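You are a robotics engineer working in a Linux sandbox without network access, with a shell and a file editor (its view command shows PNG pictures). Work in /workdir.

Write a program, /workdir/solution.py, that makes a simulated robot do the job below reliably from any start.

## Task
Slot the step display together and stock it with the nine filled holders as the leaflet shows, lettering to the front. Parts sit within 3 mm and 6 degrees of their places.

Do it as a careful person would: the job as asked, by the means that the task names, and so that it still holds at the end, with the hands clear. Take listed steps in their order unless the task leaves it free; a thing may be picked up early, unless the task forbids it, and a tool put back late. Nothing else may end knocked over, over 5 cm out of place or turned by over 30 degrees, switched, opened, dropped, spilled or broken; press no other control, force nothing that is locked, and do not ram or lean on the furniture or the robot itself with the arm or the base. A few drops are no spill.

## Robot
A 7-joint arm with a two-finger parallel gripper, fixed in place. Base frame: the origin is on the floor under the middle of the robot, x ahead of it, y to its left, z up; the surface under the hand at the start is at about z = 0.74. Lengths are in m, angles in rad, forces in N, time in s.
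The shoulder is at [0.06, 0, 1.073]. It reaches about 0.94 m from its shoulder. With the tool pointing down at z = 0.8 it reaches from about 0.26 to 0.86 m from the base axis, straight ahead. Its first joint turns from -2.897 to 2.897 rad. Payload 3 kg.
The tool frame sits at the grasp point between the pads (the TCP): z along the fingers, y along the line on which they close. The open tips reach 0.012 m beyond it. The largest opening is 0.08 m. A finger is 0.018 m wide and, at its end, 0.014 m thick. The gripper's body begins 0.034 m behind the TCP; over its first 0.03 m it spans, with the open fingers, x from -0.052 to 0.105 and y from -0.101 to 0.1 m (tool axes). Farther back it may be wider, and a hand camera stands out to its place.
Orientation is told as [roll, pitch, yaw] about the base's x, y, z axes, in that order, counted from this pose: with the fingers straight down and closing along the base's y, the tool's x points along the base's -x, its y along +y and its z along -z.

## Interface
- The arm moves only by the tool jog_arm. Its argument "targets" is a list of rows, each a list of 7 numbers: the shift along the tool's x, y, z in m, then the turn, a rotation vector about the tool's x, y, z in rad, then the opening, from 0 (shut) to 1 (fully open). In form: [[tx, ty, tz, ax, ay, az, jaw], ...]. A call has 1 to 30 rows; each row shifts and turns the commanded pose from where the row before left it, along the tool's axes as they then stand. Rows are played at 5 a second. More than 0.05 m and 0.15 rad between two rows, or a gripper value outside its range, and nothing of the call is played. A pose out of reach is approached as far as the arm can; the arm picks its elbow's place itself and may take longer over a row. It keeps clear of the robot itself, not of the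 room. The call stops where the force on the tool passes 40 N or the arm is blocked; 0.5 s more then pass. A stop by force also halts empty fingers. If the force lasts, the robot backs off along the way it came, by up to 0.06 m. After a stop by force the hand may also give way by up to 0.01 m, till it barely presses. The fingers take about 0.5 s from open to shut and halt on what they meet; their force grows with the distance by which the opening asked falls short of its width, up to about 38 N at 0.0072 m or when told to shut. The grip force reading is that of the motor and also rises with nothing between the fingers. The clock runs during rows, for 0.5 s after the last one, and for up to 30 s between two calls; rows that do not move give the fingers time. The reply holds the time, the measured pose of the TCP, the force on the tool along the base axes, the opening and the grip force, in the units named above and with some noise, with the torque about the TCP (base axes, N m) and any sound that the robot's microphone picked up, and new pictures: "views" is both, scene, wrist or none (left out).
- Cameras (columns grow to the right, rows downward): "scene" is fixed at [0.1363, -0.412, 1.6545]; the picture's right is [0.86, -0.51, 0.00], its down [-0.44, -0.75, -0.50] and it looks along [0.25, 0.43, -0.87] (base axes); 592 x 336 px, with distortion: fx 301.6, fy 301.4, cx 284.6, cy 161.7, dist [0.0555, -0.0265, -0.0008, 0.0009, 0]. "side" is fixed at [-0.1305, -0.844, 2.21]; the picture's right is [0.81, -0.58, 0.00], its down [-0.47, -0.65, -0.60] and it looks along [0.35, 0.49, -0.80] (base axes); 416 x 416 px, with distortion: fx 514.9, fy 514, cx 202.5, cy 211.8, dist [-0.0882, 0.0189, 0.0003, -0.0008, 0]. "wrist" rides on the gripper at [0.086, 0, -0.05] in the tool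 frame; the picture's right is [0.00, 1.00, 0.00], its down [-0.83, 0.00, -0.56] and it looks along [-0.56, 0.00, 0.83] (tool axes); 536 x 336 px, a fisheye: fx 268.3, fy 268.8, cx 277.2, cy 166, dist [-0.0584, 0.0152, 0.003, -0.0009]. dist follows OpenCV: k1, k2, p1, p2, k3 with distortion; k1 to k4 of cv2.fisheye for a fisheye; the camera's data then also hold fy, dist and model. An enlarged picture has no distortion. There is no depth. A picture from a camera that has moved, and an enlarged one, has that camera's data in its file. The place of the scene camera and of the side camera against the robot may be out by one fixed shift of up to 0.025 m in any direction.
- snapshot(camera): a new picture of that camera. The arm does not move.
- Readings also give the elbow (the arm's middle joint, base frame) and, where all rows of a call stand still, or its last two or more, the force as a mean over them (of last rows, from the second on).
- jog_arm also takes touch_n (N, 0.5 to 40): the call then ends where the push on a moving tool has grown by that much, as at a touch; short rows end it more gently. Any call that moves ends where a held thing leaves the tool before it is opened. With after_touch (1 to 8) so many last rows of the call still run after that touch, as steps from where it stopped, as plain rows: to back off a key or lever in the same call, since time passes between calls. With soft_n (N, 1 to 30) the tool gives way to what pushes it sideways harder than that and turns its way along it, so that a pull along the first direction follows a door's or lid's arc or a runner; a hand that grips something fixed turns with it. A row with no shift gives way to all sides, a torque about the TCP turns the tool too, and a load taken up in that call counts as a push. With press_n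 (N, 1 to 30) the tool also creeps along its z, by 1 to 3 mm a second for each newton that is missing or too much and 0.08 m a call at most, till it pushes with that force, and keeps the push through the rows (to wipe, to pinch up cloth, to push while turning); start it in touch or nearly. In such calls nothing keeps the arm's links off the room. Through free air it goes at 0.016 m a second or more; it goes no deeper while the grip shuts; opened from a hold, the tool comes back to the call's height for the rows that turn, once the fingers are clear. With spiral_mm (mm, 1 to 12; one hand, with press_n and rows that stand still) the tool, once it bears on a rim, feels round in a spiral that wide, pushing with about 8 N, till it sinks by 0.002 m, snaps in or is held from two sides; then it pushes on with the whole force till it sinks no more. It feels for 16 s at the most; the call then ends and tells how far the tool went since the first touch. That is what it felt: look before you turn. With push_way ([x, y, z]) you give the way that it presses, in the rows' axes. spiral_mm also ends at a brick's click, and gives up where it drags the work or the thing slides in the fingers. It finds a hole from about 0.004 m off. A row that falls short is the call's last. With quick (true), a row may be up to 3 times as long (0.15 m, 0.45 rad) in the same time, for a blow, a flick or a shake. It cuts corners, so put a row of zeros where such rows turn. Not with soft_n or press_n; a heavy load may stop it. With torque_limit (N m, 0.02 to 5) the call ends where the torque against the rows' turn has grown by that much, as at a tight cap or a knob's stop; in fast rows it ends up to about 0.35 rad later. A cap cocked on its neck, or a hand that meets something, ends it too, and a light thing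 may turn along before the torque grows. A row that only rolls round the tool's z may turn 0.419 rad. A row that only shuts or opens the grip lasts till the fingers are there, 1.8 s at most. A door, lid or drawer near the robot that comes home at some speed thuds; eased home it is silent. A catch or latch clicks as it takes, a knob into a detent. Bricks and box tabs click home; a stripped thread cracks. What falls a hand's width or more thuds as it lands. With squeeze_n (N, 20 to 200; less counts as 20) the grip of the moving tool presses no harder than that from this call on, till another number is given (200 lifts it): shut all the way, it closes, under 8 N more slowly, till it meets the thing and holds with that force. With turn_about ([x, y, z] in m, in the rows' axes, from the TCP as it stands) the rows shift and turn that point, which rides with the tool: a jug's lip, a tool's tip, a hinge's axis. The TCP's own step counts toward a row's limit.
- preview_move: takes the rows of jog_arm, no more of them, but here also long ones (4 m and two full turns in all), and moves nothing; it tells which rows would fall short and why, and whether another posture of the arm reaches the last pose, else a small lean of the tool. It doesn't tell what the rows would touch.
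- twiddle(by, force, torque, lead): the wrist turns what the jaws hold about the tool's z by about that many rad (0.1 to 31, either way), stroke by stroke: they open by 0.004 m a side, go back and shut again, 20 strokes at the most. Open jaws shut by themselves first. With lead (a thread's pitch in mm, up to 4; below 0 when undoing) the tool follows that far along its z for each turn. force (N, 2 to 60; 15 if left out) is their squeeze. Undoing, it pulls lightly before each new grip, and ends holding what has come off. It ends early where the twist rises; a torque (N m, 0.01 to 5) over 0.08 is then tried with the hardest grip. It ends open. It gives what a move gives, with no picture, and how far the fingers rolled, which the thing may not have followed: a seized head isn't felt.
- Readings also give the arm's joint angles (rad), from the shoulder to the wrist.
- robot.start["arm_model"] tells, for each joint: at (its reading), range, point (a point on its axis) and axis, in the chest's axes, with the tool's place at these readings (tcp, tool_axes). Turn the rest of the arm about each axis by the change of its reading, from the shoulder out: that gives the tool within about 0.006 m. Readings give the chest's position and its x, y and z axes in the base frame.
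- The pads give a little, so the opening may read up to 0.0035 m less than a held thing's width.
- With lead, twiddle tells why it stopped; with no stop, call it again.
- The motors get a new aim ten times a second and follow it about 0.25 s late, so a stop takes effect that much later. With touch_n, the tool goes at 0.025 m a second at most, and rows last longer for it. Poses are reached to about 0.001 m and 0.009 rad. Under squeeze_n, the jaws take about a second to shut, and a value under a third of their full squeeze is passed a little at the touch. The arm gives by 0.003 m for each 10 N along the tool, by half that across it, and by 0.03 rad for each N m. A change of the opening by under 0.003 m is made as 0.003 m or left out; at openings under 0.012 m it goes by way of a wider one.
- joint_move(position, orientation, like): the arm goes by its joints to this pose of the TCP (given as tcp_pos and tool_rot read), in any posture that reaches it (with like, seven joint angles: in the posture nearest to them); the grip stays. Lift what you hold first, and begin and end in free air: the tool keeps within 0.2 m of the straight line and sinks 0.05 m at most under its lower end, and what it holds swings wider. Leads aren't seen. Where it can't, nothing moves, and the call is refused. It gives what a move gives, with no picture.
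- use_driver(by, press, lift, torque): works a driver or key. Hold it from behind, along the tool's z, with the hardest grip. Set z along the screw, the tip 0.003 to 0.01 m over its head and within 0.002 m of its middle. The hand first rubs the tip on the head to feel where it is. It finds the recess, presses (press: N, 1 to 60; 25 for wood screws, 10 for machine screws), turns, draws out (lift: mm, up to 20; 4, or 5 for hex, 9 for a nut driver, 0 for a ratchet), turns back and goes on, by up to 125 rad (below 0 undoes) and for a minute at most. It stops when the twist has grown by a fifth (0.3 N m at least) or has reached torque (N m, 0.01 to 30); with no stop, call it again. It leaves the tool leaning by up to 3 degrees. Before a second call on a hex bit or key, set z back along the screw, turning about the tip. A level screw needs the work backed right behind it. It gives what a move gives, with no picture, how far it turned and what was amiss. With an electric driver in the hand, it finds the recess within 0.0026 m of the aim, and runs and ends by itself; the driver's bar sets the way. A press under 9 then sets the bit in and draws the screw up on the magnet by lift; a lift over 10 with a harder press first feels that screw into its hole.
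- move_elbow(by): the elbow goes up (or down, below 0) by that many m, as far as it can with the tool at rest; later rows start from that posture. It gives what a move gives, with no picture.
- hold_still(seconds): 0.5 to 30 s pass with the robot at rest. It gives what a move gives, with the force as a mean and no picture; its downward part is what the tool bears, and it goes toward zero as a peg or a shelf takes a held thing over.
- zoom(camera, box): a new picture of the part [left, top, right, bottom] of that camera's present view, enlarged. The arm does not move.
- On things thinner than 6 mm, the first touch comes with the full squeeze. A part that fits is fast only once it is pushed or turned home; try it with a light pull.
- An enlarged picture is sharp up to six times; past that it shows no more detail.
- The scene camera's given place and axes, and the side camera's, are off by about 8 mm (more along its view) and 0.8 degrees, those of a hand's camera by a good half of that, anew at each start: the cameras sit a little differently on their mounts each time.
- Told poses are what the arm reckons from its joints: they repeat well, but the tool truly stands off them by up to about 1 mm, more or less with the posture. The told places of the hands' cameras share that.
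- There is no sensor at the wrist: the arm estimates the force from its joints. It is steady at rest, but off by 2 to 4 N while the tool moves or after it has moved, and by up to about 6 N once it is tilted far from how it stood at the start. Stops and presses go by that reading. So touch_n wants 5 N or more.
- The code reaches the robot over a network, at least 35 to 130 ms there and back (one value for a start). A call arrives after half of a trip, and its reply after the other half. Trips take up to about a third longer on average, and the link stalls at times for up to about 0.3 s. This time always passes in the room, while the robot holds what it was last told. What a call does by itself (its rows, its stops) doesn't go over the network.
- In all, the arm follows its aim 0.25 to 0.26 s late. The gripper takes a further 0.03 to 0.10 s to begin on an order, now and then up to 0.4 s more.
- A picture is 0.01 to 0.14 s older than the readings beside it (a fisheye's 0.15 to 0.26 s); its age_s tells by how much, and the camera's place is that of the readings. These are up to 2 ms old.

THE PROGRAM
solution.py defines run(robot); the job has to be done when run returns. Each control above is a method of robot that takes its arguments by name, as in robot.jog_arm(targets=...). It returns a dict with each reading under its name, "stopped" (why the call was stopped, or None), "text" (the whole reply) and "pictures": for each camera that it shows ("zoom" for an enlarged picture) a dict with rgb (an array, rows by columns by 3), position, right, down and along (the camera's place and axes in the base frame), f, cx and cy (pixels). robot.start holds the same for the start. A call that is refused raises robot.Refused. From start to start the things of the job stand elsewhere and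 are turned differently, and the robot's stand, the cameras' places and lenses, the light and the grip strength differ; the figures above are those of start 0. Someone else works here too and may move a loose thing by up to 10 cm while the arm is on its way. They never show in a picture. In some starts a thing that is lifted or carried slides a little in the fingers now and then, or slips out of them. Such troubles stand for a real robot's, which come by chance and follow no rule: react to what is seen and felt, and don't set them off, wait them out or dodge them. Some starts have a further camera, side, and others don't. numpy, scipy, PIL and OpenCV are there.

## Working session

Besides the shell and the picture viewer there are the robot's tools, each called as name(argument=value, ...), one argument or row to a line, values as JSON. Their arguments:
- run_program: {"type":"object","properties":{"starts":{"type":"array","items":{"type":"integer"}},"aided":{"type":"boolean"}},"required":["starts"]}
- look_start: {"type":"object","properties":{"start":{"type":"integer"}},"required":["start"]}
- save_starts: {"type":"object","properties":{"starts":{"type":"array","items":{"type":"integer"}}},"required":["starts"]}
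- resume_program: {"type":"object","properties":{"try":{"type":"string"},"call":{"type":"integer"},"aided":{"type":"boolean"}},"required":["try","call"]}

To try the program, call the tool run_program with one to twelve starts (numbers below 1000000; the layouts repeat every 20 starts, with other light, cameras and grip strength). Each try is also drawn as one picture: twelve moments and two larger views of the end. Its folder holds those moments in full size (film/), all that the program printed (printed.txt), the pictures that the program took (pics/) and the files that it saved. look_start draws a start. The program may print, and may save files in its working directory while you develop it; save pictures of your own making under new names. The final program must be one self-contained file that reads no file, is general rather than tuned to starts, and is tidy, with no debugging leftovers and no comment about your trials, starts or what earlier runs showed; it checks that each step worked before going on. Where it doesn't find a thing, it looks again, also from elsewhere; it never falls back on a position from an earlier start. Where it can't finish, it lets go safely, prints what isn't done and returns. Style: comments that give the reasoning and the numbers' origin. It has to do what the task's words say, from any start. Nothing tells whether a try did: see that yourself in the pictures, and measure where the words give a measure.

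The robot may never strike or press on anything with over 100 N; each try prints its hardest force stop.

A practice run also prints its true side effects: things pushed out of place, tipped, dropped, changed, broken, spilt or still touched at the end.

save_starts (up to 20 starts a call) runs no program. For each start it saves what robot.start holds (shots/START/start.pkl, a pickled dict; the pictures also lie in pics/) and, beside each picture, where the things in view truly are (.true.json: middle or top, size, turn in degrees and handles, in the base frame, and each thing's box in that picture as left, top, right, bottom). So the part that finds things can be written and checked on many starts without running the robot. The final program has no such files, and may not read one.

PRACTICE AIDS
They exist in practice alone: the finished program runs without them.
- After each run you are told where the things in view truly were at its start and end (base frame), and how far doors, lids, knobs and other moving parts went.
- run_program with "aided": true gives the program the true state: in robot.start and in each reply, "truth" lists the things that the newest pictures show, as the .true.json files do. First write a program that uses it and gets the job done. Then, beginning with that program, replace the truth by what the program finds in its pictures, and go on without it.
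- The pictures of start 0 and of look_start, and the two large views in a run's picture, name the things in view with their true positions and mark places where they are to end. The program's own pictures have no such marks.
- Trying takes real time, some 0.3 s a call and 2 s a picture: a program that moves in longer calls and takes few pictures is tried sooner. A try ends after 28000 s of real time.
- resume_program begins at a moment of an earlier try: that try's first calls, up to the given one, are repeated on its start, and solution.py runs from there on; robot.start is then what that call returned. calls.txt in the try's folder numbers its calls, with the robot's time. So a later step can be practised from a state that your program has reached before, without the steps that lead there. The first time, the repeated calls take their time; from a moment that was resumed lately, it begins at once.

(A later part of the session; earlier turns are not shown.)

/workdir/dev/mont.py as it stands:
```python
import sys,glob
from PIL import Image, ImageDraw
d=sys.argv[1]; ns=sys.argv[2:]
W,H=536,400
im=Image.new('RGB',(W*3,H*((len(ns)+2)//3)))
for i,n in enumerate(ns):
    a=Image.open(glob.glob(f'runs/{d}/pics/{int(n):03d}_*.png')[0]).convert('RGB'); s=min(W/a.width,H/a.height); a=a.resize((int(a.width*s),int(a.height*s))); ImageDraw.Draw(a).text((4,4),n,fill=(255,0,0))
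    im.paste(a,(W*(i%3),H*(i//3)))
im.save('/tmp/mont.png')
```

View /tmp/mont.png

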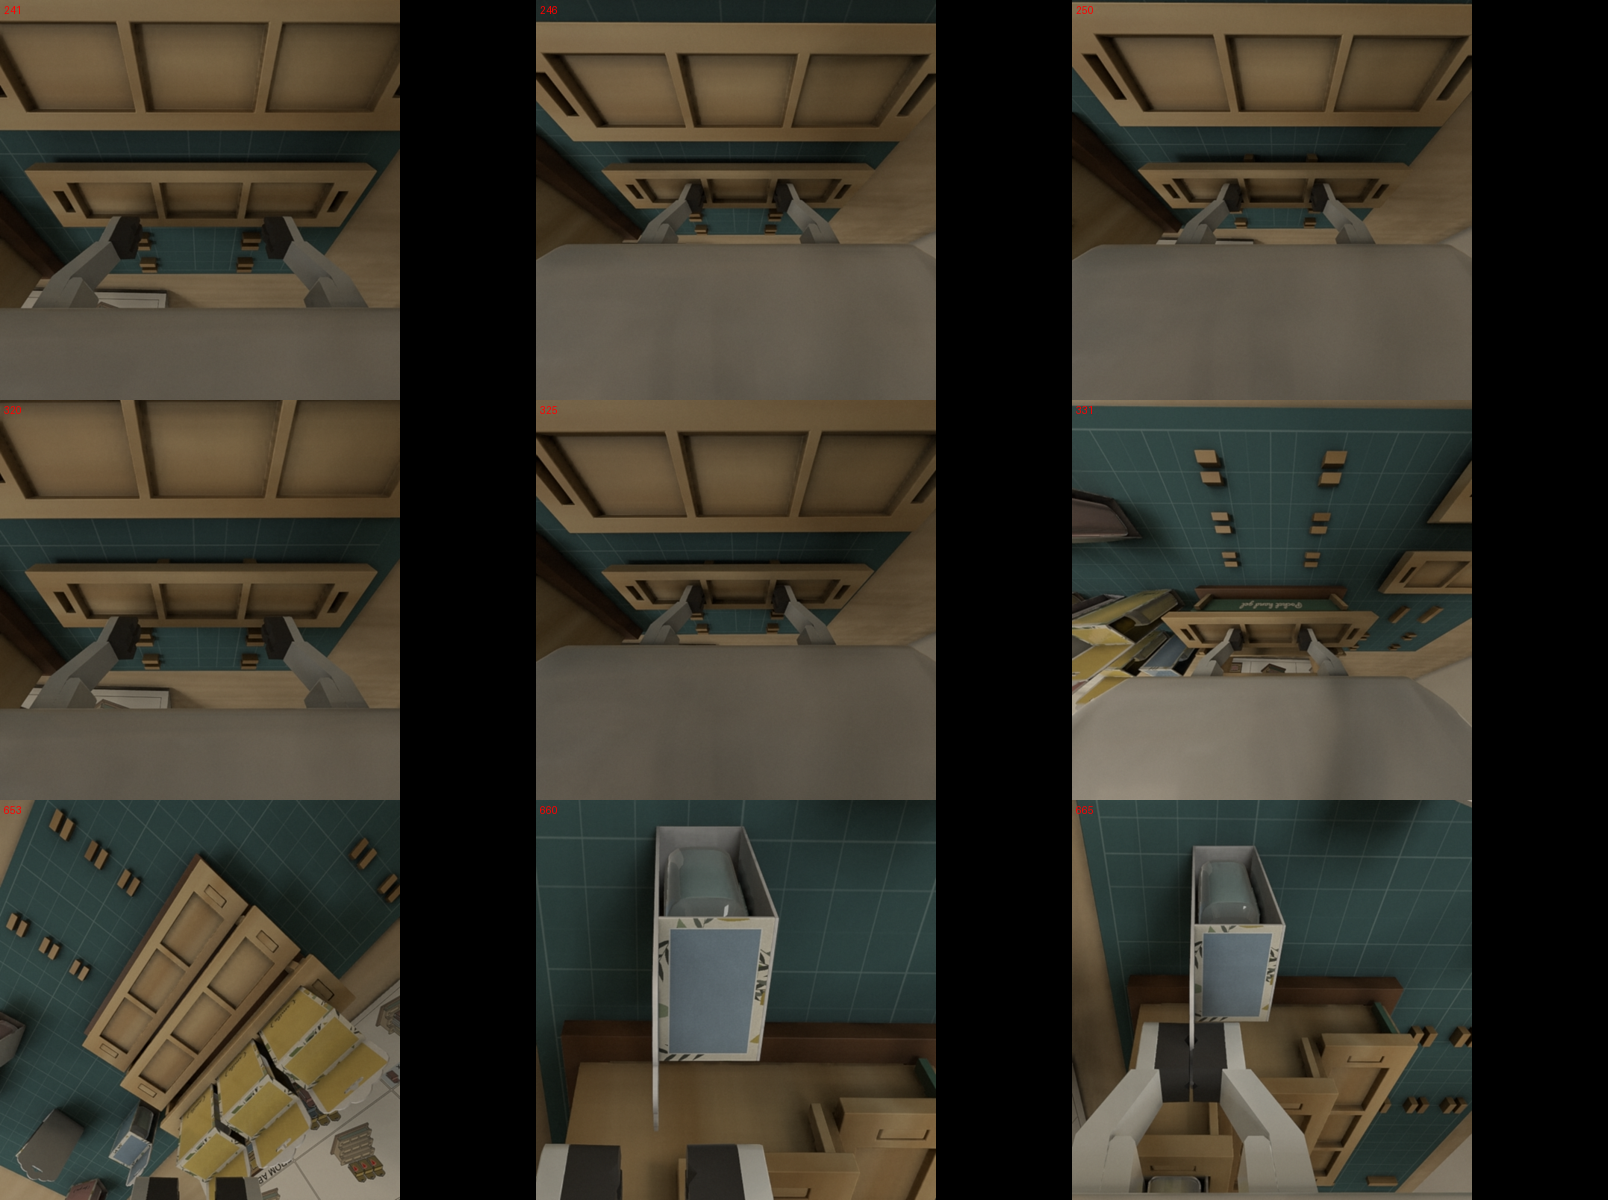

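```bash
cd /workdir && grep -n "joint_move" runs/038_start52118/calls.txt; ls runs/038_start52118/pics/*.png | sed 's/.*\///' | head -70 | tr '\n' ' '; echo; grep -n "def read_holder" -A42 solution.py; grep -n "read_holder" solution.py
```

```text
166:166 266.9 s joint_move
000_scene.png 000_side.png 000_wrist.png 002_wrist.png 006_wrist.png 009_zoom.png 013_zoom.png 016_zoom.png 020_zoom.png 024_zoom.png 027_zoom.png 031_zoom.png 034_zoom.png 038_zoom.png 042_zoom.png 045_zoom.png 049_zoom.png 057_zoom.png 063_zoom.png 069_zoom.png 073_zoom.png 090_zoom.png 096_zoom.png 102_zoom.png 109_zoom.png 115_zoom.png 118_zoom.png 131_zoom.png 136_zoom.png 140_zoom.png 145_zoom.png 151_zoom.png 155_zoom.png 159_zoom.png 165_zoom.png 172_zoom.png 179_zoom.png 196_zoom.png 199_zoom.png 202_zoom.png 206_zoom.png 209_zoom.png 212_zoom.png 216_zoom.png 219_zoom.png 222_zoom.png 225_zoom.png 229_zoom.png 232_zoom.png 235_zoom.png 238_zoom.png 242_zoom.png 245_zoom.png 251_zoom.png 257_zoom.png 261_zoom.png 264_zoom.png 272_zoom.png 277_zoom.png 282_zoom.png 287_zoom.png 292_zoom.png 295_zoom.png 300_zoom.png 305_zoom.png 311_zoom.png 316_zoom.png 322_zoom.png 325_zoom.png 332_zoom.png 
597:def read_holder(holder, pictures, others):
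598-    """A holder's colour, and how well (-1 to 1) a printed front and a white back fit."""
599-    inks = np.array(list(INKS.values())) - WHITE
600-    top, front, back = ((tints(holder, patches, pictures, others) - WHITE) @ inks.T / norm(inks)
601-                        for patches in (HOLDER_PRINTS[:1], HOLDER_PRINTS[1:], HOLDER_BACK))
602-    ink = (np.maximum(np.vstack([top, front]), 0) ** 2).sum(axis=0).argmax()
603-    front, back = (np.clip(tint / norm(inks), 0, 1) * 2 - 1 for tint in (front, back))
604-    return list(INKS)[ink], (front[:, ink].sum() - back.max(axis=1).sum()) / (len(front) + len(back) + 10)
605-
606-
607-def standing(shape, floor):
608-    return pose((0, 0, floor - shape.corners[:, 2].min()))
609-
610-
611-def calibrate(base, pictures, error):
612-    """Find the hand camera's true mount and the base's pose from views all round it.
613-
614-    The base is fitted in each view alone; then one mount and one level base
615-    are sought that put its corners where those fits saw them. Only views
616-    with the base off to one side tell the camera's roll from the base's turn.
617-    """
618-    fits = [locate(base, [picture], [], (16, 16, 14, 0, 0, 0.03), (20, 20, 20, 0.03, 0.03, 0.05))
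619-            for picture in pictures]
620-    fits = [locate(fit, [picture], [], (3, 3, 6, 0, 0, 0), (20, 20, 20, 0.03, 0.03, 0.05))
621-            for fit, picture in zip(fits, pictures)]
622-    top = BASE.corners[BASE.corners[:, 2] == 0]
623-    seen = [(picture, picture.project(transform(fit.pose, top)))
624-            for fit, picture in zip(fits, pictures) if fit.support > 0.45]
625-    if len(seen) < 8:
626-        return False
627-
628-    def misses(values):
629-        corners = transform(base.pose @ pose(values[6:9], (0, 0, values[9])), top)
630-        return np.vstack([(view.project(corners, nudged(view.told, values[:6])) - pixels)[view.contains(pixels)]
631-                          for view, pixels in seen]).ravel()
632-
633-    found = least_squares(misses, np.zeros(10), loss="soft_l1", f_scale=0.5, x_scale="jac")
634-    error[:] = nudged(np.eye(4), found.x[:6])
635-    base.pose = base.pose @ pose(found.x[6:9], (0, 0, found.x[9]))
636-    return np.median(abs(found.fun)) < 0.6
637-
638-
639-def find_mat(pictures):
597:def read_holder(holder, pictures, others):
1237:                way.colour, agreement = read_holder(way, pictures, self.parts)
1434:                    and read_holder(found, [picture], self.without(part))[0] != part.colour)
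```

```bash
cd /workdir && python3 dev/mont.py 038_start52118 140 145 155 159 165 179 251 257 272; for n in 140 145 155 159 165 172 179 251 257 261 264 272 277 282 287; do echo -n "$n "; cat runs/038_start52118/pics/${n}_zoom.json; echo; done; sed -n 1222,1275p solution.py
```

```text
140 {"position": [0.2264, 0.2772, 0.8926], "right": [-0.7049, 0.7093, 0.0013], "down": [0.5223, 0.5179, 0.6775], "along": [0.4799, 0.4783, -0.7355], "f": 386.3, "cx": 270.9, "cy": 392.8, "age_s": 0.198}
145 {"position": [0.3578, 0.2698, 0.8706], "right": [-0.7071, -0.7071, 0.0012], "down": [-0.6642, 0.6647, 0.3421], "along": [-0.2427, 0.241, -0.9397], "f": 425.1, "cx": 249.1, "cy": 213.1, "age_s": 0.201}
155 {"position": [0.4126, 0.3945, 0.9055], "right": [-0.7067, -0.7076, -0.0033], "down": [-0.6669, 0.6645, 0.3372], "along": [-0.2365, 0.2404, -0.9415], "f": 125.0, "cx": 267.8, "cy": 267.8, "age_s": 0.212}
159 {"position": [0.4475, 0.3593, 0.8828], "right": [-0.7068, -0.7074, -0.0035], "down": [-0.6669, 0.6647, 0.337], "along": [-0.236, 0.2405, -0.9415], "f": 353.7, "cx": 259.0, "cy": 263.3, "age_s": 0.213}
165 {"position": [0.4464, 0.3586, 0.8827], "right": [-0.7068, -0.7074, -0.0034], "down": [-0.6669, 0.6647, 0.3369], "along": [-0.2361, 0.2404, -0.9415], "f": 353.7, "cx": 259.0, "cy": 263.3, "age_s": 0.217}
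172 {"position": [0.4471, 0.3593, 0.8833], "right": [-0.7068, -0.7074, -0.0032], "down": [-0.6669, 0.6647, 0.3368], "along": [-0.2362, 0.2402, -0.9416], "f": 353.4, "cx": 257.4, "cy": 263.5, "age_s": 0.214}
179 {"position": [0.4464, 0.3591, 0.8836], "right": [-0.7067, -0.7075, -0.0033], "down": [-0.667, 0.6645, 0.3369], "along": [-0.2362, 0.2403, -0.9415], "f": 353.7, "cx": 259.0, "cy": 263.3, "age_s": 0.213}
251 {"position": [0.4088, 0.3196, 0.8711], "right": [-0.7046, -0.7096, -0.0062], "down": [-0.6688, 0.6612, 0.3399], "along": [-0.2371, 0.2437, -0.9404], "f": 426.8, "cx": 251.0, "cy": 212.0, "age_s": 0.205}
257 {"position": [0.4072, 0.3185, 0.833], "right": [-0.7096, -0.7044, -0.0138], "down": [-0.6668, 0.6652, 0.336], "along": [-0.2276, 0.2477, -0.9417], "f": 376.7, "cx": 262.1, "cy": 248.7, "age_s": 0.209}
261 {"position": [0.4543, 0.4344, 0.9329], "right": [-0.7039, -0.7103, 0.0045], "down": [-0.6666, 0.6627, 0.3414], "along": [-0.2455, 0.2373, -0.9399], "f": 270.9, "cx": 311.0, "cy": 262.9, "age_s": 0.212}
264 {"position": [0.4875, 0.3987, 0.9123], "right": [-0.7079, -0.7063, 0.0043], "down": [-0.6627, 0.6662, 0.3423], "along": [-0.2445, 0.2394, -0.9396], "f": 353.7, "cx": 259.0, "cy": 263.3, "age_s": 0.218}
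272 {"position": [0.4872, 0.3994, 0.8768], "right": [-0.707, -0.7072, 0.0019], "down": [-0.6653, 0.6661, 0.337], "along": [-0.2395, 0.2371, -0.9414], "f": 353.7, "cx": 259.0, "cy": 263.3, "age_s": 0.196}
277 {"position": [0.4872, 0.3982, 0.9195], "right": [-0.7073, -0.7069, 0.0054], "down": [-0.663, 0.6659, 0.3421], "along": [-0.2454, 0.2385, -0.9397], "f": 430.1, "cx": 250.9, "cy": 209.5, "age_s": 0.194}
282 {"position": [0.3825, 0.2944, 0.8712], "right": [-0.7062, -0.708, -0.0063], "down": [-0.6673, 0.6625, 0.3403], "along": [-0.2368, 0.2445, -0.9404], "f": 425.3, "cx": 251.1, "cy": 213.2, "age_s": 0.199}
287 {"position": [0.3828, 0.2939, 0.8317], "right": [-0.7059, -0.7082, -0.0061], "down": [-0.6676, 0.6625, 0.3398], "along": [-0.2366, 0.244, -0.9405], "f": 376.3, "cx": 258.7, "cy": 248.8, "age_s": 0.213}
            found = self.fit_display(members, pictures, (reach, reach, 0, 0, 0, reach / 200), RESTING)
            self.base.pose = pose((*found.pose[:2, 3], before.pose[2, 3]), (0, 0, heading(found.pose)))
            if reach == 8 and found.support > GLIMPSED:
                break
        # A small change may as well be the arm's own error in this posture.
        if found.support < GLIMPSED or norm(self.base.corners - before.corners).max() < 2:
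            self.base.pose = before.pose
        for part in self.seated:
            part.pose = self.base.pose @ part.seat.pose
        return found.support > GLIMPSED

    def identify(self, ways, pictures):
        """Choose among fits of one part, put its front to the front and name its colour."""
        if ways[0].shape is HOLDER:
            for way in ways:
                way.colour, agreement = read_holder(way, pictures, self.parts)
                # White card in the shade looks much like blue. Nothing stands on its header.
                way.support += (0.03 if way.colour == "blue" else 0.2) * (agreement - 0.5) - 0.2 * (way.tilt > 2.4)
            return best(ways)
        # The few edges of a shelf's underside fit its top as well.
        part = max(ways, key=lambda way: way.support + 0.07 * way.pose[2, 2] * (way.shape is SHELF))
        if part.shape.symmetric and part.pose[:3, 1] @ self.base.pose[:3, 1] < 0:
            part.pose = part.pose @ HALF_TURN
        green = part.shape is RAIL and tints(part, RAIL_FACES, pictures, self.parts)[:, 0].sum() < 0
        part.colour = "green" if green else "plain"
        return part

    def survey(self, pictures):
        """Find the parts that haven't been seen yet: first those that are plain to see, then the rest."""
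        plan = Plan(pictures, self.mat, np.add(MAT_SIZE, 180), 2.0)
        doubtful, known = [], self.loose
        for shape in filter(self.missing, KIT):
            matches = plan.matches(shape, standing(shape, self.floor + RACK_HEIGHT * (shape is SHELF)))
            for match in itertools.islice(distinct(filter(self.vacant, matches), 8), self.missing(shape) + 12):
                ways = [match.pose, match.pose @ HALF_TURN][:1 + (shape is HOLDER)]
                part = self.identify([locate(Part(shape, way), pictures, self.parts, (3, 3, 0, 0, 0, 0.04), RESTING)
                                      for way in ways], pictures)
                (self.parts if part.support > SEEN else doubtful).append(part)
                if not self.missing(shape):
                    break
        for part in sorted(doubtful, key=lambda part: -part.support):
            if part.support > GLIMPSED and self.missing(part.shape) and self.vacant(part):
                self.parts.append(part)
        self.parts += [Part(RACKS[part.shape], at_height(part.pose, self.floor))
                       for part in self.loose if part.shape in RACKS and part not in known]

    def missing(self, shape):
        return KIT[shape] - sum(part.shape is shape for part in self.parts + self.lost)

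    def vacant(self, match):
        return not any(overlapping(match, part) for part in self.parts)

    def search(self, part, hints, spot, turn):
        """Look from four sides for a part that lies any way up near a spot, and again where it seems to be."""
```

View /tmp/mont.png

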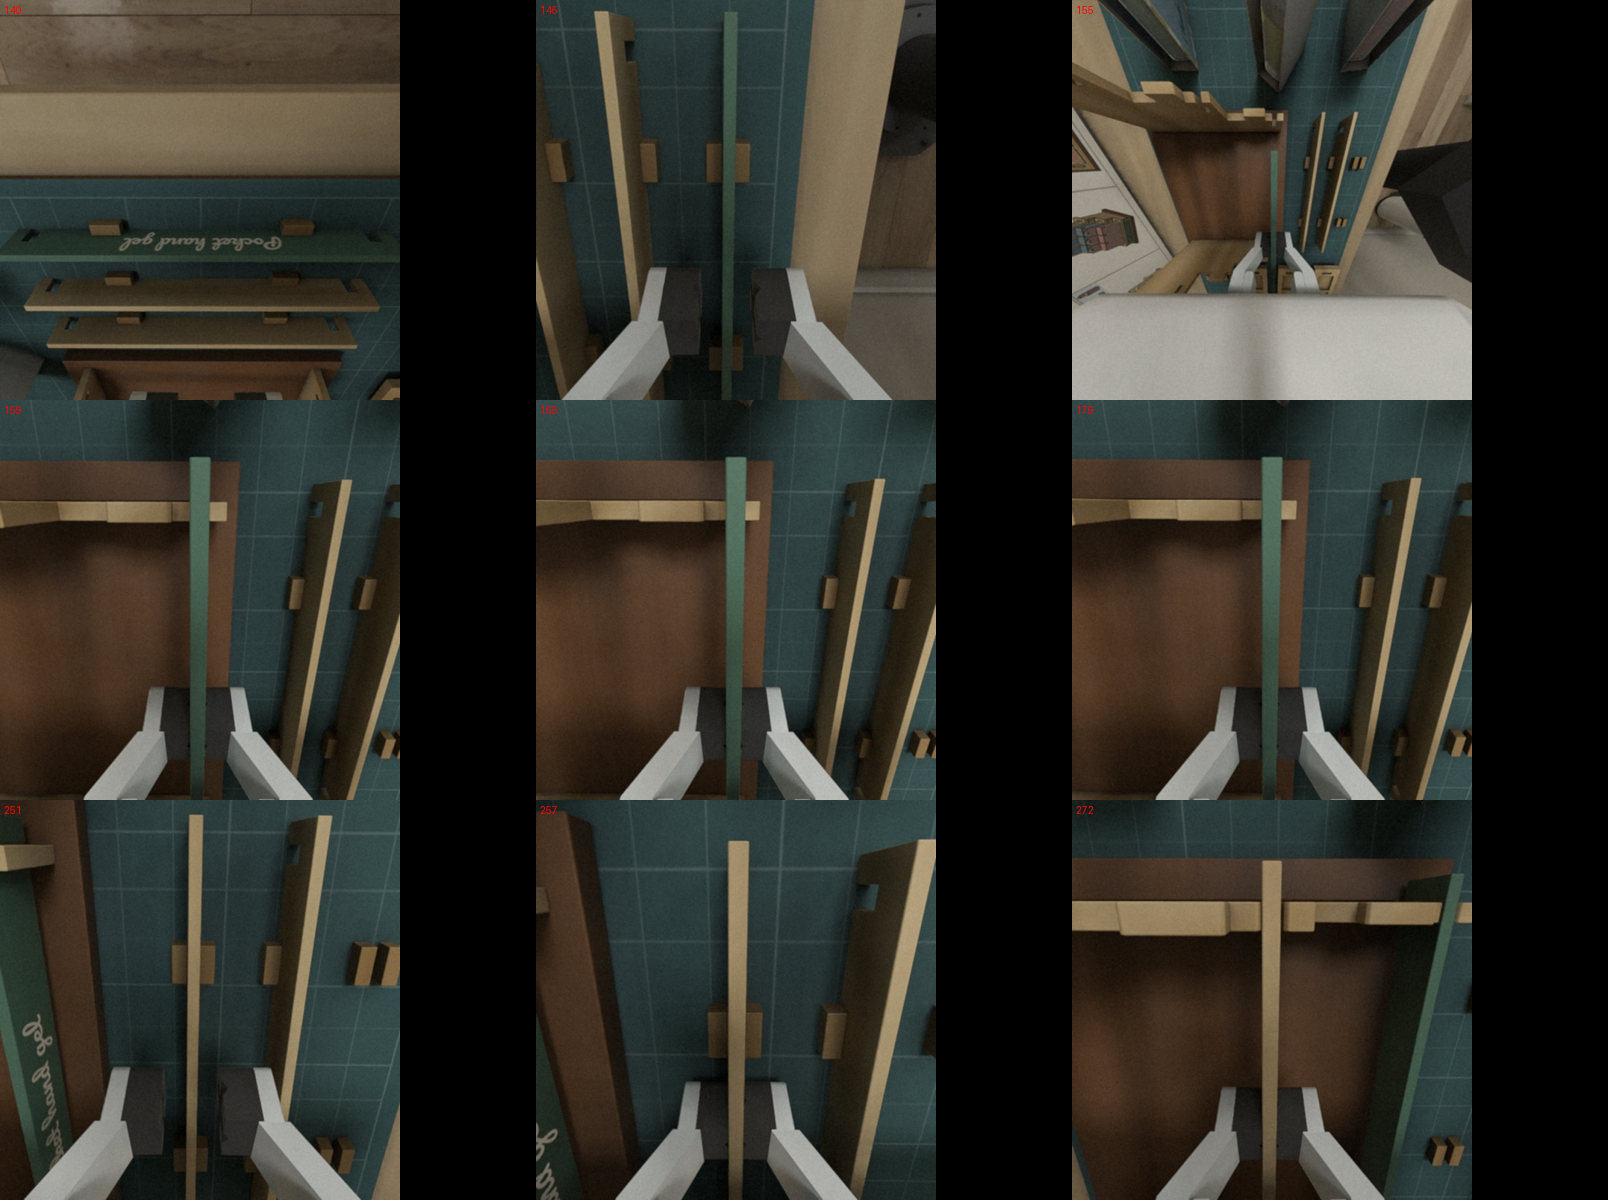

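run_program(
  starts=[61004,61105,61206,61308,61410,61511,61616,61719,61801,61909],
)

```text
start 61004: the program ran to its end; ended at 1272 s after 692 calls; force stops 0; side effects: none; picture: runs/039_start61004/film.png
truly, at the start (base frame, m): stepped side panel middle [0.269, 0.759, 0.797], turned -135.0 degrees; stepped side panel middle [0.301, 0.791, 0.797], turned -135.0 degrees; name board middle [0.289, 0.407, 0.759], turned -45.0 degrees; pocket shelf middle [0.105, 0.602, 0.758], turned -45.0 degrees; filled gift holder middle [0.569, 0.318, 0.804], turned -47.0 degrees; filled gift holder middle [0.441, 0.305, 0.804], turned -40.0 degrees; filled gift holder middle [0.698, 0.33, 0.804], turned -33.0 degrees; notched rail middle [0.314, 0.433, 0.759], turned -45.0 degrees; pocket shelf middle [0.161, 0.659, 0.758], turned -45.0 degrees; filled gift holder middle [0.561, 0.207, 0.804], turned 34.0 degrees; filled gift holder middle [0.582, 0.446, 0.804], turned -44.0 degrees; filled gift holder middle [0.499, 0.247, 0.804], turned -37.0 degrees; notched rail middle [0.339, 0.458, 0.759], turned -45.0 degrees; pocket shelf middle [0.218, 0.716, 0.758], turned -45.0 degrees; filled gift holder middle [0.627, 0.26, 0.804], turned -55.0 degrees; filled gift holder middle [0.64, 0.388, 0.804], turned -48.0 degrees
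truly, at the end (base frame, m): stepped side panel middle [0.365, 0.616, 0.801], turned -45.0 degrees; stepped side panel middle [0.497, 0.484, 0.801], turned -45.0 degrees; name board middle [0.378, 0.498, 0.775], turned -45.0 degrees; pocket shelf middle [0.471, 0.59, 0.848], turned -45.0 degrees; filled gift holder middle [0.391, 0.511, 0.85], turned -45.0 degrees; filled gift holder middle [0.351, 0.552, 0.85], turned -45.0 degrees; filled gift holder middle [0.432, 0.47, 0.85], turned -45.0 degrees; notched rail middle [0.457, 0.577, 0.831], turned -45.0 degrees; pocket shelf middle [0.431, 0.55, 0.82], turned -45.0 degrees; filled gift holder middle [0.473, 0.51, 0.878], turned -45.0 degrees; filled gift holder middle [0.39, 0.591, 0.878], turned -45.0 degrees; filled gift holder middle [0.431, 0.55, 0.878], turned -45.0 degrees; notched rail middle [0.418, 0.537, 0.803], turned -45.0 degrees; pocket shelf middle [0.391, 0.511, 0.792], turned -45.0 degrees; filled gift holder middle [0.511, 0.549, 0.906], turned -45.0 degrees; filled gift holder middle [0.47, 0.59, 0.906], turned -45.0 degrees
Setback: stopped in row 20: the held thing left the tool
Setback: stopped in row 8: the held thing left the tool
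Done.

start 61105: the program ran to its end; ended at 972 s after 593 calls; force stops 0; side effects: none; picture: runs/039_start61105/film.png
truly, at the start (base frame, m): stepped side panel middle [0.305, 0.723, 0.797], turned -135.0 degrees; stepped side panel middle [0.337, 0.755, 0.797], turned -135.0 degrees; name board middle [0.324, 0.372, 0.759], turned -45.0 degrees; pocket shelf middle [0.14, 0.567, 0.758], turned -45.0 degrees; filled gift holder middle [0.605, 0.282, 0.804], turned -47.0 degrees; filled gift holder middle [0.476, 0.27, 0.804], turned -40.0 degrees; filled gift holder middle [0.733, 0.295, 0.804], turned -33.0 degrees; notched rail middle [0.349, 0.397, 0.759], turned -45.0 degrees; pocket shelf middle [0.197, 0.624, 0.758], turned -45.0 degrees; filled gift holder middle [0.592, 0.154, 0.804], turned -51.0 degrees; filled gift holder middle [0.617, 0.411, 0.804], turned -44.0 degrees; filled gift holder middle [0.534, 0.212, 0.804], turned -37.0 degrees; notched rail middle [0.375, 0.423, 0.759], turned -45.0 degrees; pocket shelf middle [0.253, 0.68, 0.758], turned -45.0 degrees; filled gift holder middle [0.68, 0.216, 0.804], turned 66.0 degrees; filled gift holder middle [0.675, 0.353, 0.804], turned -48.0 degrees
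truly, at the end (base frame, m): stepped side panel middle [0.401, 0.581, 0.801], turned -45.0 degrees; stepped side panel middle [0.533, 0.449, 0.801], turned -45.0 degrees; name board middle [0.414, 0.462, 0.775], turned -45.0 degrees; pocket shelf middle [0.506, 0.555, 0.848], turned -45.0 degrees; filled gift holder middle [0.427, 0.476, 0.85], turned -45.0 degrees; filled gift holder middle [0.386, 0.516, 0.85], turned -45.0 degrees; filled gift holder middle [0.469, 0.435, 0.85], turned -45.0 degrees; notched rail middle [0.493, 0.541, 0.831], turned -45.0 degrees; pocket shelf middle [0.467, 0.515, 0.82], turned -45.0 degrees; filled gift holder middle [0.508, 0.473, 0.878], turned -45.0 degrees; filled gift holder middle [0.426, 0.556, 0.878], turned -45.0 degrees; filled gift holder middle [0.467, 0.515, 0.878], turned -45.0 degrees; notched rail middle [0.453, 0.502, 0.803], turned -45.0 degrees; pocket shelf middle [0.427, 0.476, 0.792], turned -45.0 degrees; filled gift holder middle [0.548, 0.513, 0.906], turned -45.0 degrees; filled gift holder middle [0.506, 0.555, 0.906], turned -45.0 degrees
Done.

start 61206: the program ran to its end; ended at 1214 s after 642 calls; force stops 0; side effects: none; picture: runs/039_start61206/film.png
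truly, at the start (base frame, m): stepped side panel middle [0.163, 0.653, 0.797], turned -135.0 degrees; stepped side panel middle [0.195, 0.684, 0.797], turned -135.0 degrees; name board middle [0.182, 0.301, 0.759], turned -45.0 degrees; pocket shelf middle [-0.001, 0.496, 0.758], turned -45.0 degrees; filled gift holder middle [0.463, 0.212, 0.804], turned -47.0 degrees; filled gift holder middle [0.315, 0.198, 0.804], turned 137.0 degrees; filled gift holder middle [0.592, 0.224, 0.804], turned -33.0 degrees; notched rail middle [0.208, 0.327, 0.759], turned -45.0 degrees; pocket shelf middle [0.055, 0.553, 0.758], turned -45.0 degrees; filled gift holder middle [0.433, 0.093, 0.804], turned -134.0 degrees; filled gift holder middle [0.476, 0.34, 0.804], turned -44.0 degrees; filled gift holder middle [0.378, 0.126, 0.804], turned -173.0 degrees; notched rail middle [0.233, 0.352, 0.759], turned -45.0 degrees; pocket shelf middle [0.112, 0.61, 0.758], turned -45.0 degrees; filled gift holder middle [0.521, 0.154, 0.804], turned -55.0 degrees; filled gift holder middle [0.534, 0.282, 0.804], turned -48.0 degrees
truly, at the end (base frame, m): stepped side panel middle [0.259, 0.51, 0.801], turned -45.0 degrees; stepped side panel middle [0.391, 0.379, 0.801], turned -45.0 degrees; name board middle [0.272, 0.392, 0.775], turned -45.0 degrees; pocket shelf middle [0.364, 0.484, 0.848], turned -45.0 degrees; filled gift holder middle [0.286, 0.405, 0.85], turned -45.0 degrees; filled gift holder middle [0.244, 0.446, 0.85], turned -45.0 degrees; filled gift holder middle [0.327, 0.364, 0.85], turned -45.0 degrees; notched rail middle [0.351, 0.471, 0.831], turned -45.0 degrees; pocket shelf middle [0.325, 0.445, 0.82], turned -45.0 degrees; filled gift holder middle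 [0.367, 0.404, 0.878], turned -45.0 degrees; filled gift holder middle [0.284, 0.486, 0.878], turned -45.0 degrees; filled gift holder middle [0.325, 0.445, 0.878], turned -45.0 degrees; notched rail middle [0.312, 0.431, 0.803], turned -45.0 degrees; pocket shelf middle [0.286, 0.405, 0.792], turned -45.0 degrees; filled gift holder middle [0.406, 0.444, 0.906], turned -45.0 degrees; filled gift holder middle [0.365, 0.484, 0.906], turned -45.0 degrees
Setback: stopped in row 9: the held thing left the tool
Done.

start 61308: the program ran to its end; ended at 1633 s after 824 calls; force stops 0; side effects: none; picture: runs/039_start61308/film.png
truly, at the start (base frame, m): stepped side panel middle [0.269, 0.688, 0.797], turned -135.0 degrees; stepped side panel middle [0.301, 0.72, 0.797], turned -135.0 degrees; name board middle [0.289, 0.337, 0.759], turned -45.0 degrees; pocket shelf middle [0.105, 0.532, 0.758], turned -45.0 degrees; filled gift holder middle [0.569, 0.247, 0.804], turned -47.0 degrees; filled gift holder middle [0.455, 0.245, 0.804], turned 24.0 degrees; filled gift holder middle [0.698, 0.26, 0.804], turned -33.0 degrees; notched rail middle [0.314, 0.362, 0.759], turned -45.0 degrees; pocket shelf middle [0.161, 0.588, 0.758], turned -45.0 degrees; filled gift holder middle [0.557, 0.118, 0.804], turned -51.0 degrees; filled gift holder middle [0.582, 0.376, 0.804], turned -44.0 degrees; filled gift holder middle [0.499, 0.176, 0.804], turned -37.0 degrees; notched rail middle [0.339, 0.387, 0.759], turned -45.0 degrees; pocket shelf middle [0.218, 0.645, 0.758], turned -45.0 degrees; filled gift holder middle [0.638, 0.205, 0.804], turned -140.0 degrees; filled gift holder middle [0.64, 0.318, 0.804], turned -48.0 degrees
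truly, at the end (base frame, m): stepped side panel middle [0.366, 0.546, 0.801], turned -45.0 degrees; stepped side panel middle [0.497, 0.414, 0.801], turned -45.0 degrees; name board middle [0.379, 0.427, 0.775], turned -45.0 degrees; pocket shelf middle [0.472, 0.519, 0.848], turned -45.0 degrees; filled gift holder middle [0.392, 0.441, 0.85], turned -45.0 degrees; filled gift holder middle [0.351, 0.481, 0.85], turned -45.0 degrees; filled gift holder middle [0.433, 0.4, 0.85], turned -45.0 degrees; notched rail middle [0.458, 0.506, 0.831], turned -45.0 degrees; pocket shelf middle [0.432, 0.48, 0.82], turned 135.0 degrees; filled gift holder middle [0.472, 0.439, 0.878], turned -45.0 degrees; filled gift holder middle [0.391, 0.52, 0.878], turned -45.0 degrees; filled gift holder middle [0.432, 0.48, 0.878], turned -45.0 degrees; notched rail middle [0.418, 0.467, 0.803], turned -45.0 degrees; pocket shelf middle [0.392, 0.44, 0.792], turned -45.0 degrees; filled gift holder middle [0.513, 0.478, 0.906], turned -45.0 degrees; filled gift holder middle [0.471, 0.519, 0.906], turned -45.0 degrees
Setback: the side panel isn't held as it should be
Setback: stopped in row 16: the held thing left the tool
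Setback: stopped in row 3: the held thing left the tool
Done.

start 61410: the program ran to its end; ended at 950 s after 537 calls; force stops 0; side effects: none; picture: runs/039_start61410/film.png
truly, at the start (base frame, m): stepped side panel middle [0.234, 0.723, 0.797], turned -135.0 degrees; stepped side panel middle [0.266, 0.755, 0.797], turned -135.0 degrees; name board middle [0.253, 0.372, 0.759], turned -45.0 degrees; pocket shelf middle [0.069, 0.567, 0.758], turned -45.0 degrees; filled gift holder middle [0.539, 0.302, 0.804], turned 140.0 degrees; filled gift holder middle [0.413, 0.284, 0.804], turned -44.0 degrees; filled gift holder middle [0.663, 0.295, 0.804], turned -33.0 degrees; notched rail middle [0.279, 0.397, 0.759], turned -45.0 degrees; pocket shelf middle [0.126, 0.624, 0.758], turned -45.0 degrees; filled gift holder middle [0.515, 0.163, 0.804], turned 116.0 degrees; filled gift holder middle [0.547, 0.411, 0.804], turned -44.0 degrees; filled gift holder middle [0.463, 0.212, 0.804], turned -37.0 degrees; notched rail middle [0.304, 0.423, 0.759], turned -45.0 degrees; pocket shelf middle [0.182, 0.68, 0.758], turned -45.0 degrees; filled gift holder middle [0.592, 0.224, 0.804], turned -55.0 degrees; filled gift holder middle [0.605, 0.353, 0.804], turned -48.0 degrees
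truly, at the end (base frame, m): stepped side panel middle [0.33, 0.581, 0.801], turned -45.0 degrees; stepped side panel middle [0.462, 0.449, 0.801], turned -45.0 degrees; name board middle [0.343, 0.463, 0.775], turned -45.0 degrees; pocket shelf middle [0.436, 0.555, 0.848], turned -45.0 degrees; filled gift holder middle [0.356, 0.476, 0.85], turned -45.0 degrees; filled gift holder middle [0.315, 0.517, 0.85], turned -45.0 degrees; filled gift holder middle [0.397, 0.435, 0.85], turned -45.0 degrees; notched rail middle [0.422, 0.542, 0.831], turned -45.0 degrees; pocket shelf middle [0.396, 0.515, 0.82], turned -45.0 degrees; filled gift holder middle [0.437, 0.474, 0.878], turned -45.0 degrees; filled gift holder middle [0.355, 0.556, 0.878], turned -45.0 degrees; filled gift holder middle [0.396, 0.515, 0.878], turned -45.0 degrees; notched rail middle [0.383, 0.502, 0.803], turned -45.0 degrees; pocket shelf middle [0.356, 0.476, 0.792], turned -45.0 degrees; filled gift holder middle [0.477, 0.514, 0.906], turned -45.0 degrees; filled gift holder middle [0.436, 0.555, 0.906], turned -45.0 degrees
Done.

start 61511: the program ran to its end; ended at 961 s after 552 calls; force stops 0; side effects: none; picture: runs/039_start61511/film.png
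truly, at the start (base frame, m): stepped side panel middle [0.34, 0.688, 0.797], turned -135.0 degrees; stepped side panel middle [0.372, 0.72, 0.797], turned -135.0 degrees; name board middle [0.359, 0.337, 0.759], turned -45.0 degrees; pocket shelf middle [0.175, 0.532, 0.758], turned -45.0 degrees; filled gift holder middle [0.64, 0.247, 0.804], turned -47.0 degrees; filled gift holder middle [0.511, 0.234, 0.804], turned -40.0 degrees; filled gift holder middle [0.769, 0.26, 0.804], turned -33.0 degrees; notched rail middle [0.385, 0.362, 0.759], turned -45.0 degrees; pocket shelf middle [0.232, 0.588, 0.758], turned -45.0 degrees; filled gift holder middle [0.627, 0.118, 0.804], turned -51.0 degrees; filled gift holder middle [0.653, 0.376, 0.804], turned -44.0 degrees; filled gift holder middle [0.576, 0.182, 0.804], turned 17.0 degrees; notched rail middle [0.41, 0.387, 0.759], turned -45.0 degrees; pocket shelf middle [0.288, 0.645, 0.758], turned -45.0 degrees; filled gift holder middle [0.698, 0.189, 0.804], turned -55.0 degrees; filled gift holder middle [0.718, 0.328, 0.804], turned -27.0 degrees
truly, at the end (base frame, m): stepped side panel middle [0.436, 0.545, 0.801], turned -45.0 degrees; stepped side panel middle [0.568, 0.414, 0.801], turned -45.0 degrees; name board middle [0.449, 0.427, 0.775], turned -45.0 degrees; pocket shelf middle [0.541, 0.519, 0.848], turned -45.0 degrees; filled gift holder middle [0.463, 0.44, 0.85], turned -45.0 degrees; filled gift holder middle [0.422, 0.481, 0.85], turned -45.0 degrees; filled gift holder middle [0.503, 0.4, 0.85], turned -45.0 degrees; notched rail middle [0.528, 0.506, 0.831], turned -45.0 degrees; pocket shelf middle [0.502, 0.48, 0.82], turned -45.0 degrees; filled gift holder middle [0.542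, 0.439, 0.878], turned -45.0 degrees; filled gift holder middle [0.461, 0.521, 0.878], turned -45.0 degrees; filled gift holder middle [0.502, 0.48, 0.878], turned -45.0 degrees; notched rail middle [0.489, 0.466, 0.803], turned -45.0 degrees; pocket shelf middle [0.462, 0.44, 0.792], turned -45.0 degrees; filled gift holder middle [0.542, 0.52, 0.906], turned -45.0 degrees; filled gift holder middle [0.5, 0.56, 0.906], turned -45.0 degrees
Done.

start 61616: the program ran to its end; ended at 1235 s after 701 calls; force stops 0; side effects: none; picture: runs/039_start61616/film.png
truly, at the start (base frame, m): stepped side panel middle [0.677, 0.396, 0.797], turned -180.0 degrees; stepped side panel middle [0.722, 0.396, 0.797], turned -180.0 degrees; name board middle [0.442, 0.134, 0.759], turned -90.0 degrees; pocket shelf middle [0.45, 0.402, 0.758], turned -90.0 degrees; filled gift holder middle [0.577, -0.128, 0.804], turned -92.0 degrees; filled gift holder middle [0.48, -0.028, 0.804], turned 38.0 degrees; filled gift holder middle [0.677, -0.21, 0.804], turned -78.0 degrees; notched rail middle [0.478, 0.134, 0.759], turned -90.0 degrees; pocket shelf middle [0.53, 0.402, 0.758], turned -90.0 degrees; filled gift holder middle [0.494, -0.201, 0.804], turned -176.0 degrees; filled gift holder middle [0.677, -0.046, 0.804], turned -89.0 degrees; filled gift holder middle [0.477, -0.128, 0.804], turned -82.0 degrees; notched rail middle [0.514, 0.134, 0.759], turned -90.0 degrees; pocket shelf middle [0.61, 0.402, 0.758], turned -90.0 degrees; filled gift holder middle [0.577, -0.21, 0.804], turned -100.0 degrees; filled gift holder middle [0.677, -0.128, 0.804], turned -93.0 degrees
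truly, at the end (base frame, m): stepped side panel middle [0.644, 0.228, 0.801], turned -90.0 degrees; stepped side panel middle [0.644, 0.042, 0.801], turned -90.0 degrees; name board middle [0.57, 0.135, 0.775], turned -90.0 degrees; pocket shelf middle [0.7, 0.134, 0.848], turned -90.0 degrees; filled gift holder middle [0.588, 0.192, 0.85], turned -90.0 degrees; filled gift holder middle [0.589, 0.077, 0.85], turned -90.0 degrees; filled gift holder middle [0.468, -0.021, 1.1], turned -93.0 degrees; notched rail middle [0.682, 0.135, 0.831], turned -90.0 degrees; pocket shelf middle [0.644, 0.135, 0.82], turned -90.0 degrees; filled gift holder middle [0.645, 0.077, 0.878], turned -90.0 degrees; filled gift holder middle [0.644, 0.194, 0.878], turned -90.0 degrees; filled gift holder middle [0.645, 0.135, 0.878], turned -90.0 degrees; notched rail middle [0.626, 0.135, 0.803], turned -90.0 degrees; pocket shelf middle [0.588, 0.135, 0.792], turned -90.0 degrees; filled gift holder middle [0.701, 0.076, 0.906], turned -90.0 degrees; filled gift holder middle [0.701, 0.134, 0.906], turned -90.0 degrees
Setback: stopped in row 8: the held thing left the tool
Setback: a pose is out of reach
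Setback: it found no way there; nothing moved
Setback: it found no way there; nothing moved
Setback: it found no way there; nothing moved
Setback: it found no way there; nothing moved
Setback: it found no way there; nothing moved
Setback: it found no way there; nothing moved
Setback: it found no way there; nothing moved
Not done: pink holder (front centre)

start 61719: the program ran to its end; ended at 970 s after 553 calls; force stops 0; side effects: none; picture: runs/039_start61719/film.png
truly, at the start (base frame, m): stepped side panel middle [0.199, 0.688, 0.797], turned -135.0 degrees; stepped side panel middle [0.231, 0.72, 0.797], turned -135.0 degrees; name board middle [0.218, 0.337, 0.759], turned -45.0 degrees; pocket shelf middle [0.034, 0.532, 0.758], turned -45.0 degrees; filled gift holder middle [0.501, 0.258, 0.804], turned 7.0 degrees; filled gift holder middle [0.37, 0.234, 0.804], turned -40.0 degrees; filled gift holder middle [0.627, 0.26, 0.804], turned -33.0 degrees; notched rail middle [0.243, 0.362, 0.759], turned -45.0 degrees; pocket shelf middle [0.091, 0.588, 0.758], turned -45.0 degrees; filled gift holder middle [0.497, 0.128, 0.804], turned 47.0 degrees; filled gift holder middle [0.511, 0.376, 0.804], turned -44.0 degrees; filled gift holder middle [0.428, 0.176, 0.804], turned -37.0 degrees; notched rail middle [0.269, 0.387, 0.759], turned -45.0 degrees; pocket shelf middle [0.147, 0.645, 0.758], turned -45.0 degrees; filled gift holder middle [0.557, 0.189, 0.804], turned -55.0 degrees; filled gift holder middle [0.582, 0.317, 0.804], turned 59.0 degrees
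truly, at the end (base frame, m): stepped side panel middle [0.295, 0.545, 0.801], turned -45.0 degrees; stepped side panel middle [0.427, 0.414, 0.801], turned -45.0 degrees; name board middle [0.308, 0.427, 0.775], turned -45.0 degrees; pocket shelf middle [0.4, 0.519, 0.848], turned -45.0 degrees; filled gift holder middle [0.322, 0.44, 0.85], turned -45.0 degrees; filled gift holder middle [0.28, 0.481, 0.85], turned -45.0 degrees; filled gift holder middle [0.362, 0.399, 0.85], turned -45.0 degrees; notched rail middle [0.387, 0.506, 0.831], turned -45.0 degrees; pocket shelf middle [0.361, 0.48, 0.82], turned -45.0 degrees; filled gift holder middle [0.402, 0.439, 0.878], turned -45.0 degrees; filled gift holder middle [0.32, 0.521, 0.878], turned -45.0 degrees; filled gift holder middle [0.361, 0.48, 0.878], turned -45.0 degrees; notched rail middle [0.347, 0.467, 0.803], turned -45.0 degrees; pocket shelf middle [0.321, 0.44, 0.792], turned -45.0 degrees; filled gift holder middle [0.401, 0.519, 0.906], turned -45.0 degrees; filled gift holder middle [0.442, 0.478, 0.906], turned -45.0 degrees
Done.

start 61801: the program ran to its end; ended at 1209 s after 629 calls; force stops 0; side effects: none; picture: runs/039_start61801/film.png
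truly, at the start (base frame, m): stepped side panel middle [0.234, 0.794, 0.797], turned -135.0 degrees; stepped side panel middle [0.266, 0.826, 0.797], turned -135.0 degrees; name board middle [0.253, 0.443, 0.759], turned -45.0 degrees; pocket shelf middle [0.069, 0.638, 0.758], turned -45.0 degrees; filled gift holder middle [0.534, 0.353, 0.804], turned -47.0 degrees; filled gift holder middle [0.405, 0.354, 0.804], turned 123.0 degrees; filled gift holder middle [0.663, 0.366, 0.804], turned -33.0 degrees; notched rail middle [0.279, 0.468, 0.759], turned -45.0 degrees; pocket shelf middle [0.126, 0.694, 0.758], turned -45.0 degrees; filled gift holder middle [0.497, 0.235, 0.804], turned -108.0 degrees; filled gift holder middle [0.54, 0.476, 0.804], turned -165.0 degrees; filled gift holder middle [0.474, 0.297, 0.804], turned 35.0 degrees; notched rail middle [0.304, 0.494, 0.759], turned -45.0 degrees; pocket shelf middle [0.182, 0.751, 0.758], turned -45.0 degrees; filled gift holder middle [0.592, 0.295, 0.804], turned -55.0 degrees; filled gift holder middle [0.605, 0.424, 0.804], turned -48.0 degrees
truly, at the end (base frame, m): stepped side panel middle [0.33, 0.652, 0.801], turned -45.0 degrees; stepped side panel middle [0.462, 0.52, 0.801], turned -45.0 degrees; name board middle [0.343, 0.533, 0.775], turned -45.0 degrees; pocket shelf middle [0.436, 0.626, 0.848], turned -45.0 degrees; filled gift holder middle [0.357, 0.547, 0.85], turned -45.0 degrees; filled gift holder middle [0.316, 0.588, 0.85], turned -45.0 degrees; filled gift holder middle [0.397, 0.506, 0.85], turned -45.0 degrees; notched rail middle [0.422, 0.612, 0.831], turned -45.0 degrees; pocket shelf middle [0.396, 0.586, 0.82], turned -45.0 degrees; filled gift holder middle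 [0.437, 0.545, 0.878], turned -45.0 degrees; filled gift holder middle [0.355, 0.627, 0.878], turned -45.0 degrees; filled gift holder middle [0.396, 0.586, 0.878], turned -45.0 degrees; notched rail middle [0.383, 0.573, 0.803], turned -45.0 degrees; pocket shelf middle [0.357, 0.547, 0.792], turned -45.0 degrees; filled gift holder middle [0.477, 0.585, 0.906], turned -45.0 degrees; filled gift holder middle [0.436, 0.626, 0.906], turned -45.0 degrees
Setback: stopped in row 1: the held thing left the tool
Done.

start 61909: the program ran to its end; ended at 1234 s after 696 calls; force stops 0; side effects: none; picture: runs/039_start61909/film.png
truly, at the start (base frame, m): stepped side panel middle [0.234, 0.794, 0.797], turned -135.0 degrees; stepped side panel middle [0.266, 0.826, 0.797], turned -135.0 degrees; name board middle [0.253, 0.443, 0.759], turned -45.0 degrees; pocket shelf middle [0.069, 0.638, 0.758], turned -45.0 degrees; filled gift holder middle [0.534, 0.353, 0.804], turned -47.0 degrees; filled gift holder middle [0.42, 0.351, 0.804], turned -88.0 degrees; filled gift holder middle [0.661, 0.352, 0.804], turned -67.0 degrees; notched rail middle [0.279, 0.468, 0.759], turned -45.0 degrees; pocket shelf middle [0.126, 0.694, 0.758], turned -45.0 degrees; filled gift holder middle [0.521, 0.224, 0.804], turned -51.0 degrees; filled gift holder middle [0.536, 0.492, 0.804], turned -138.0 degrees; filled gift holder middle [0.463, 0.282, 0.804], turned -37.0 degrees; notched rail middle [0.304, 0.494, 0.759], turned -45.0 degrees; pocket shelf middle [0.182, 0.751, 0.758], turned -45.0 degrees; filled gift holder middle [0.592, 0.295, 0.804], turned -55.0 degrees; filled gift holder middle [0.605, 0.424, 0.804], turned -48.0 degrees
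truly, at the end (base frame, m): stepped side panel middle [0.33, 0.651, 0.801], turned -45.0 degrees; stepped side panel middle [0.461, 0.52, 0.801], turned -45.0 degrees; name board middle [0.342, 0.533, 0.775], turned -45.0 degrees; pocket shelf middle [0.435, 0.625, 0.848], turned -45.0 degrees; filled gift holder middle [0.356, 0.546, 0.85], turned -45.0 degrees; filled gift holder middle [0.315, 0.587, 0.85], turned -45.0 degrees; filled gift holder middle [0.397, 0.505, 0.85], turned -45.0 degrees; notched rail middle [0.422, 0.612, 0.831], turned -45.0 degrees; pocket shelf middle [0.396, 0.586, 0.82], turned -45.0 degrees; filled gift holder middle [0.437, 0.545, 0.878], turned -45.0 degrees; filled gift holder middle [0.355, 0.627, 0.878], turned -45.0 degrees; filled gift holder middle [0.396, 0.586, 0.878], turned -45.0 degrees; notched rail middle [0.382, 0.572, 0.803], turned -45.0 degrees; pocket shelf middle [0.356, 0.546, 0.792], turned -45.0 degrees; filled gift holder middle [0.476, 0.585, 0.906], turned -45.0 degrees; filled gift holder middle [0.435, 0.625, 0.906], turned -46.0 degrees
Setback: stopped in row 2: the held thing left the tool
Done.
```

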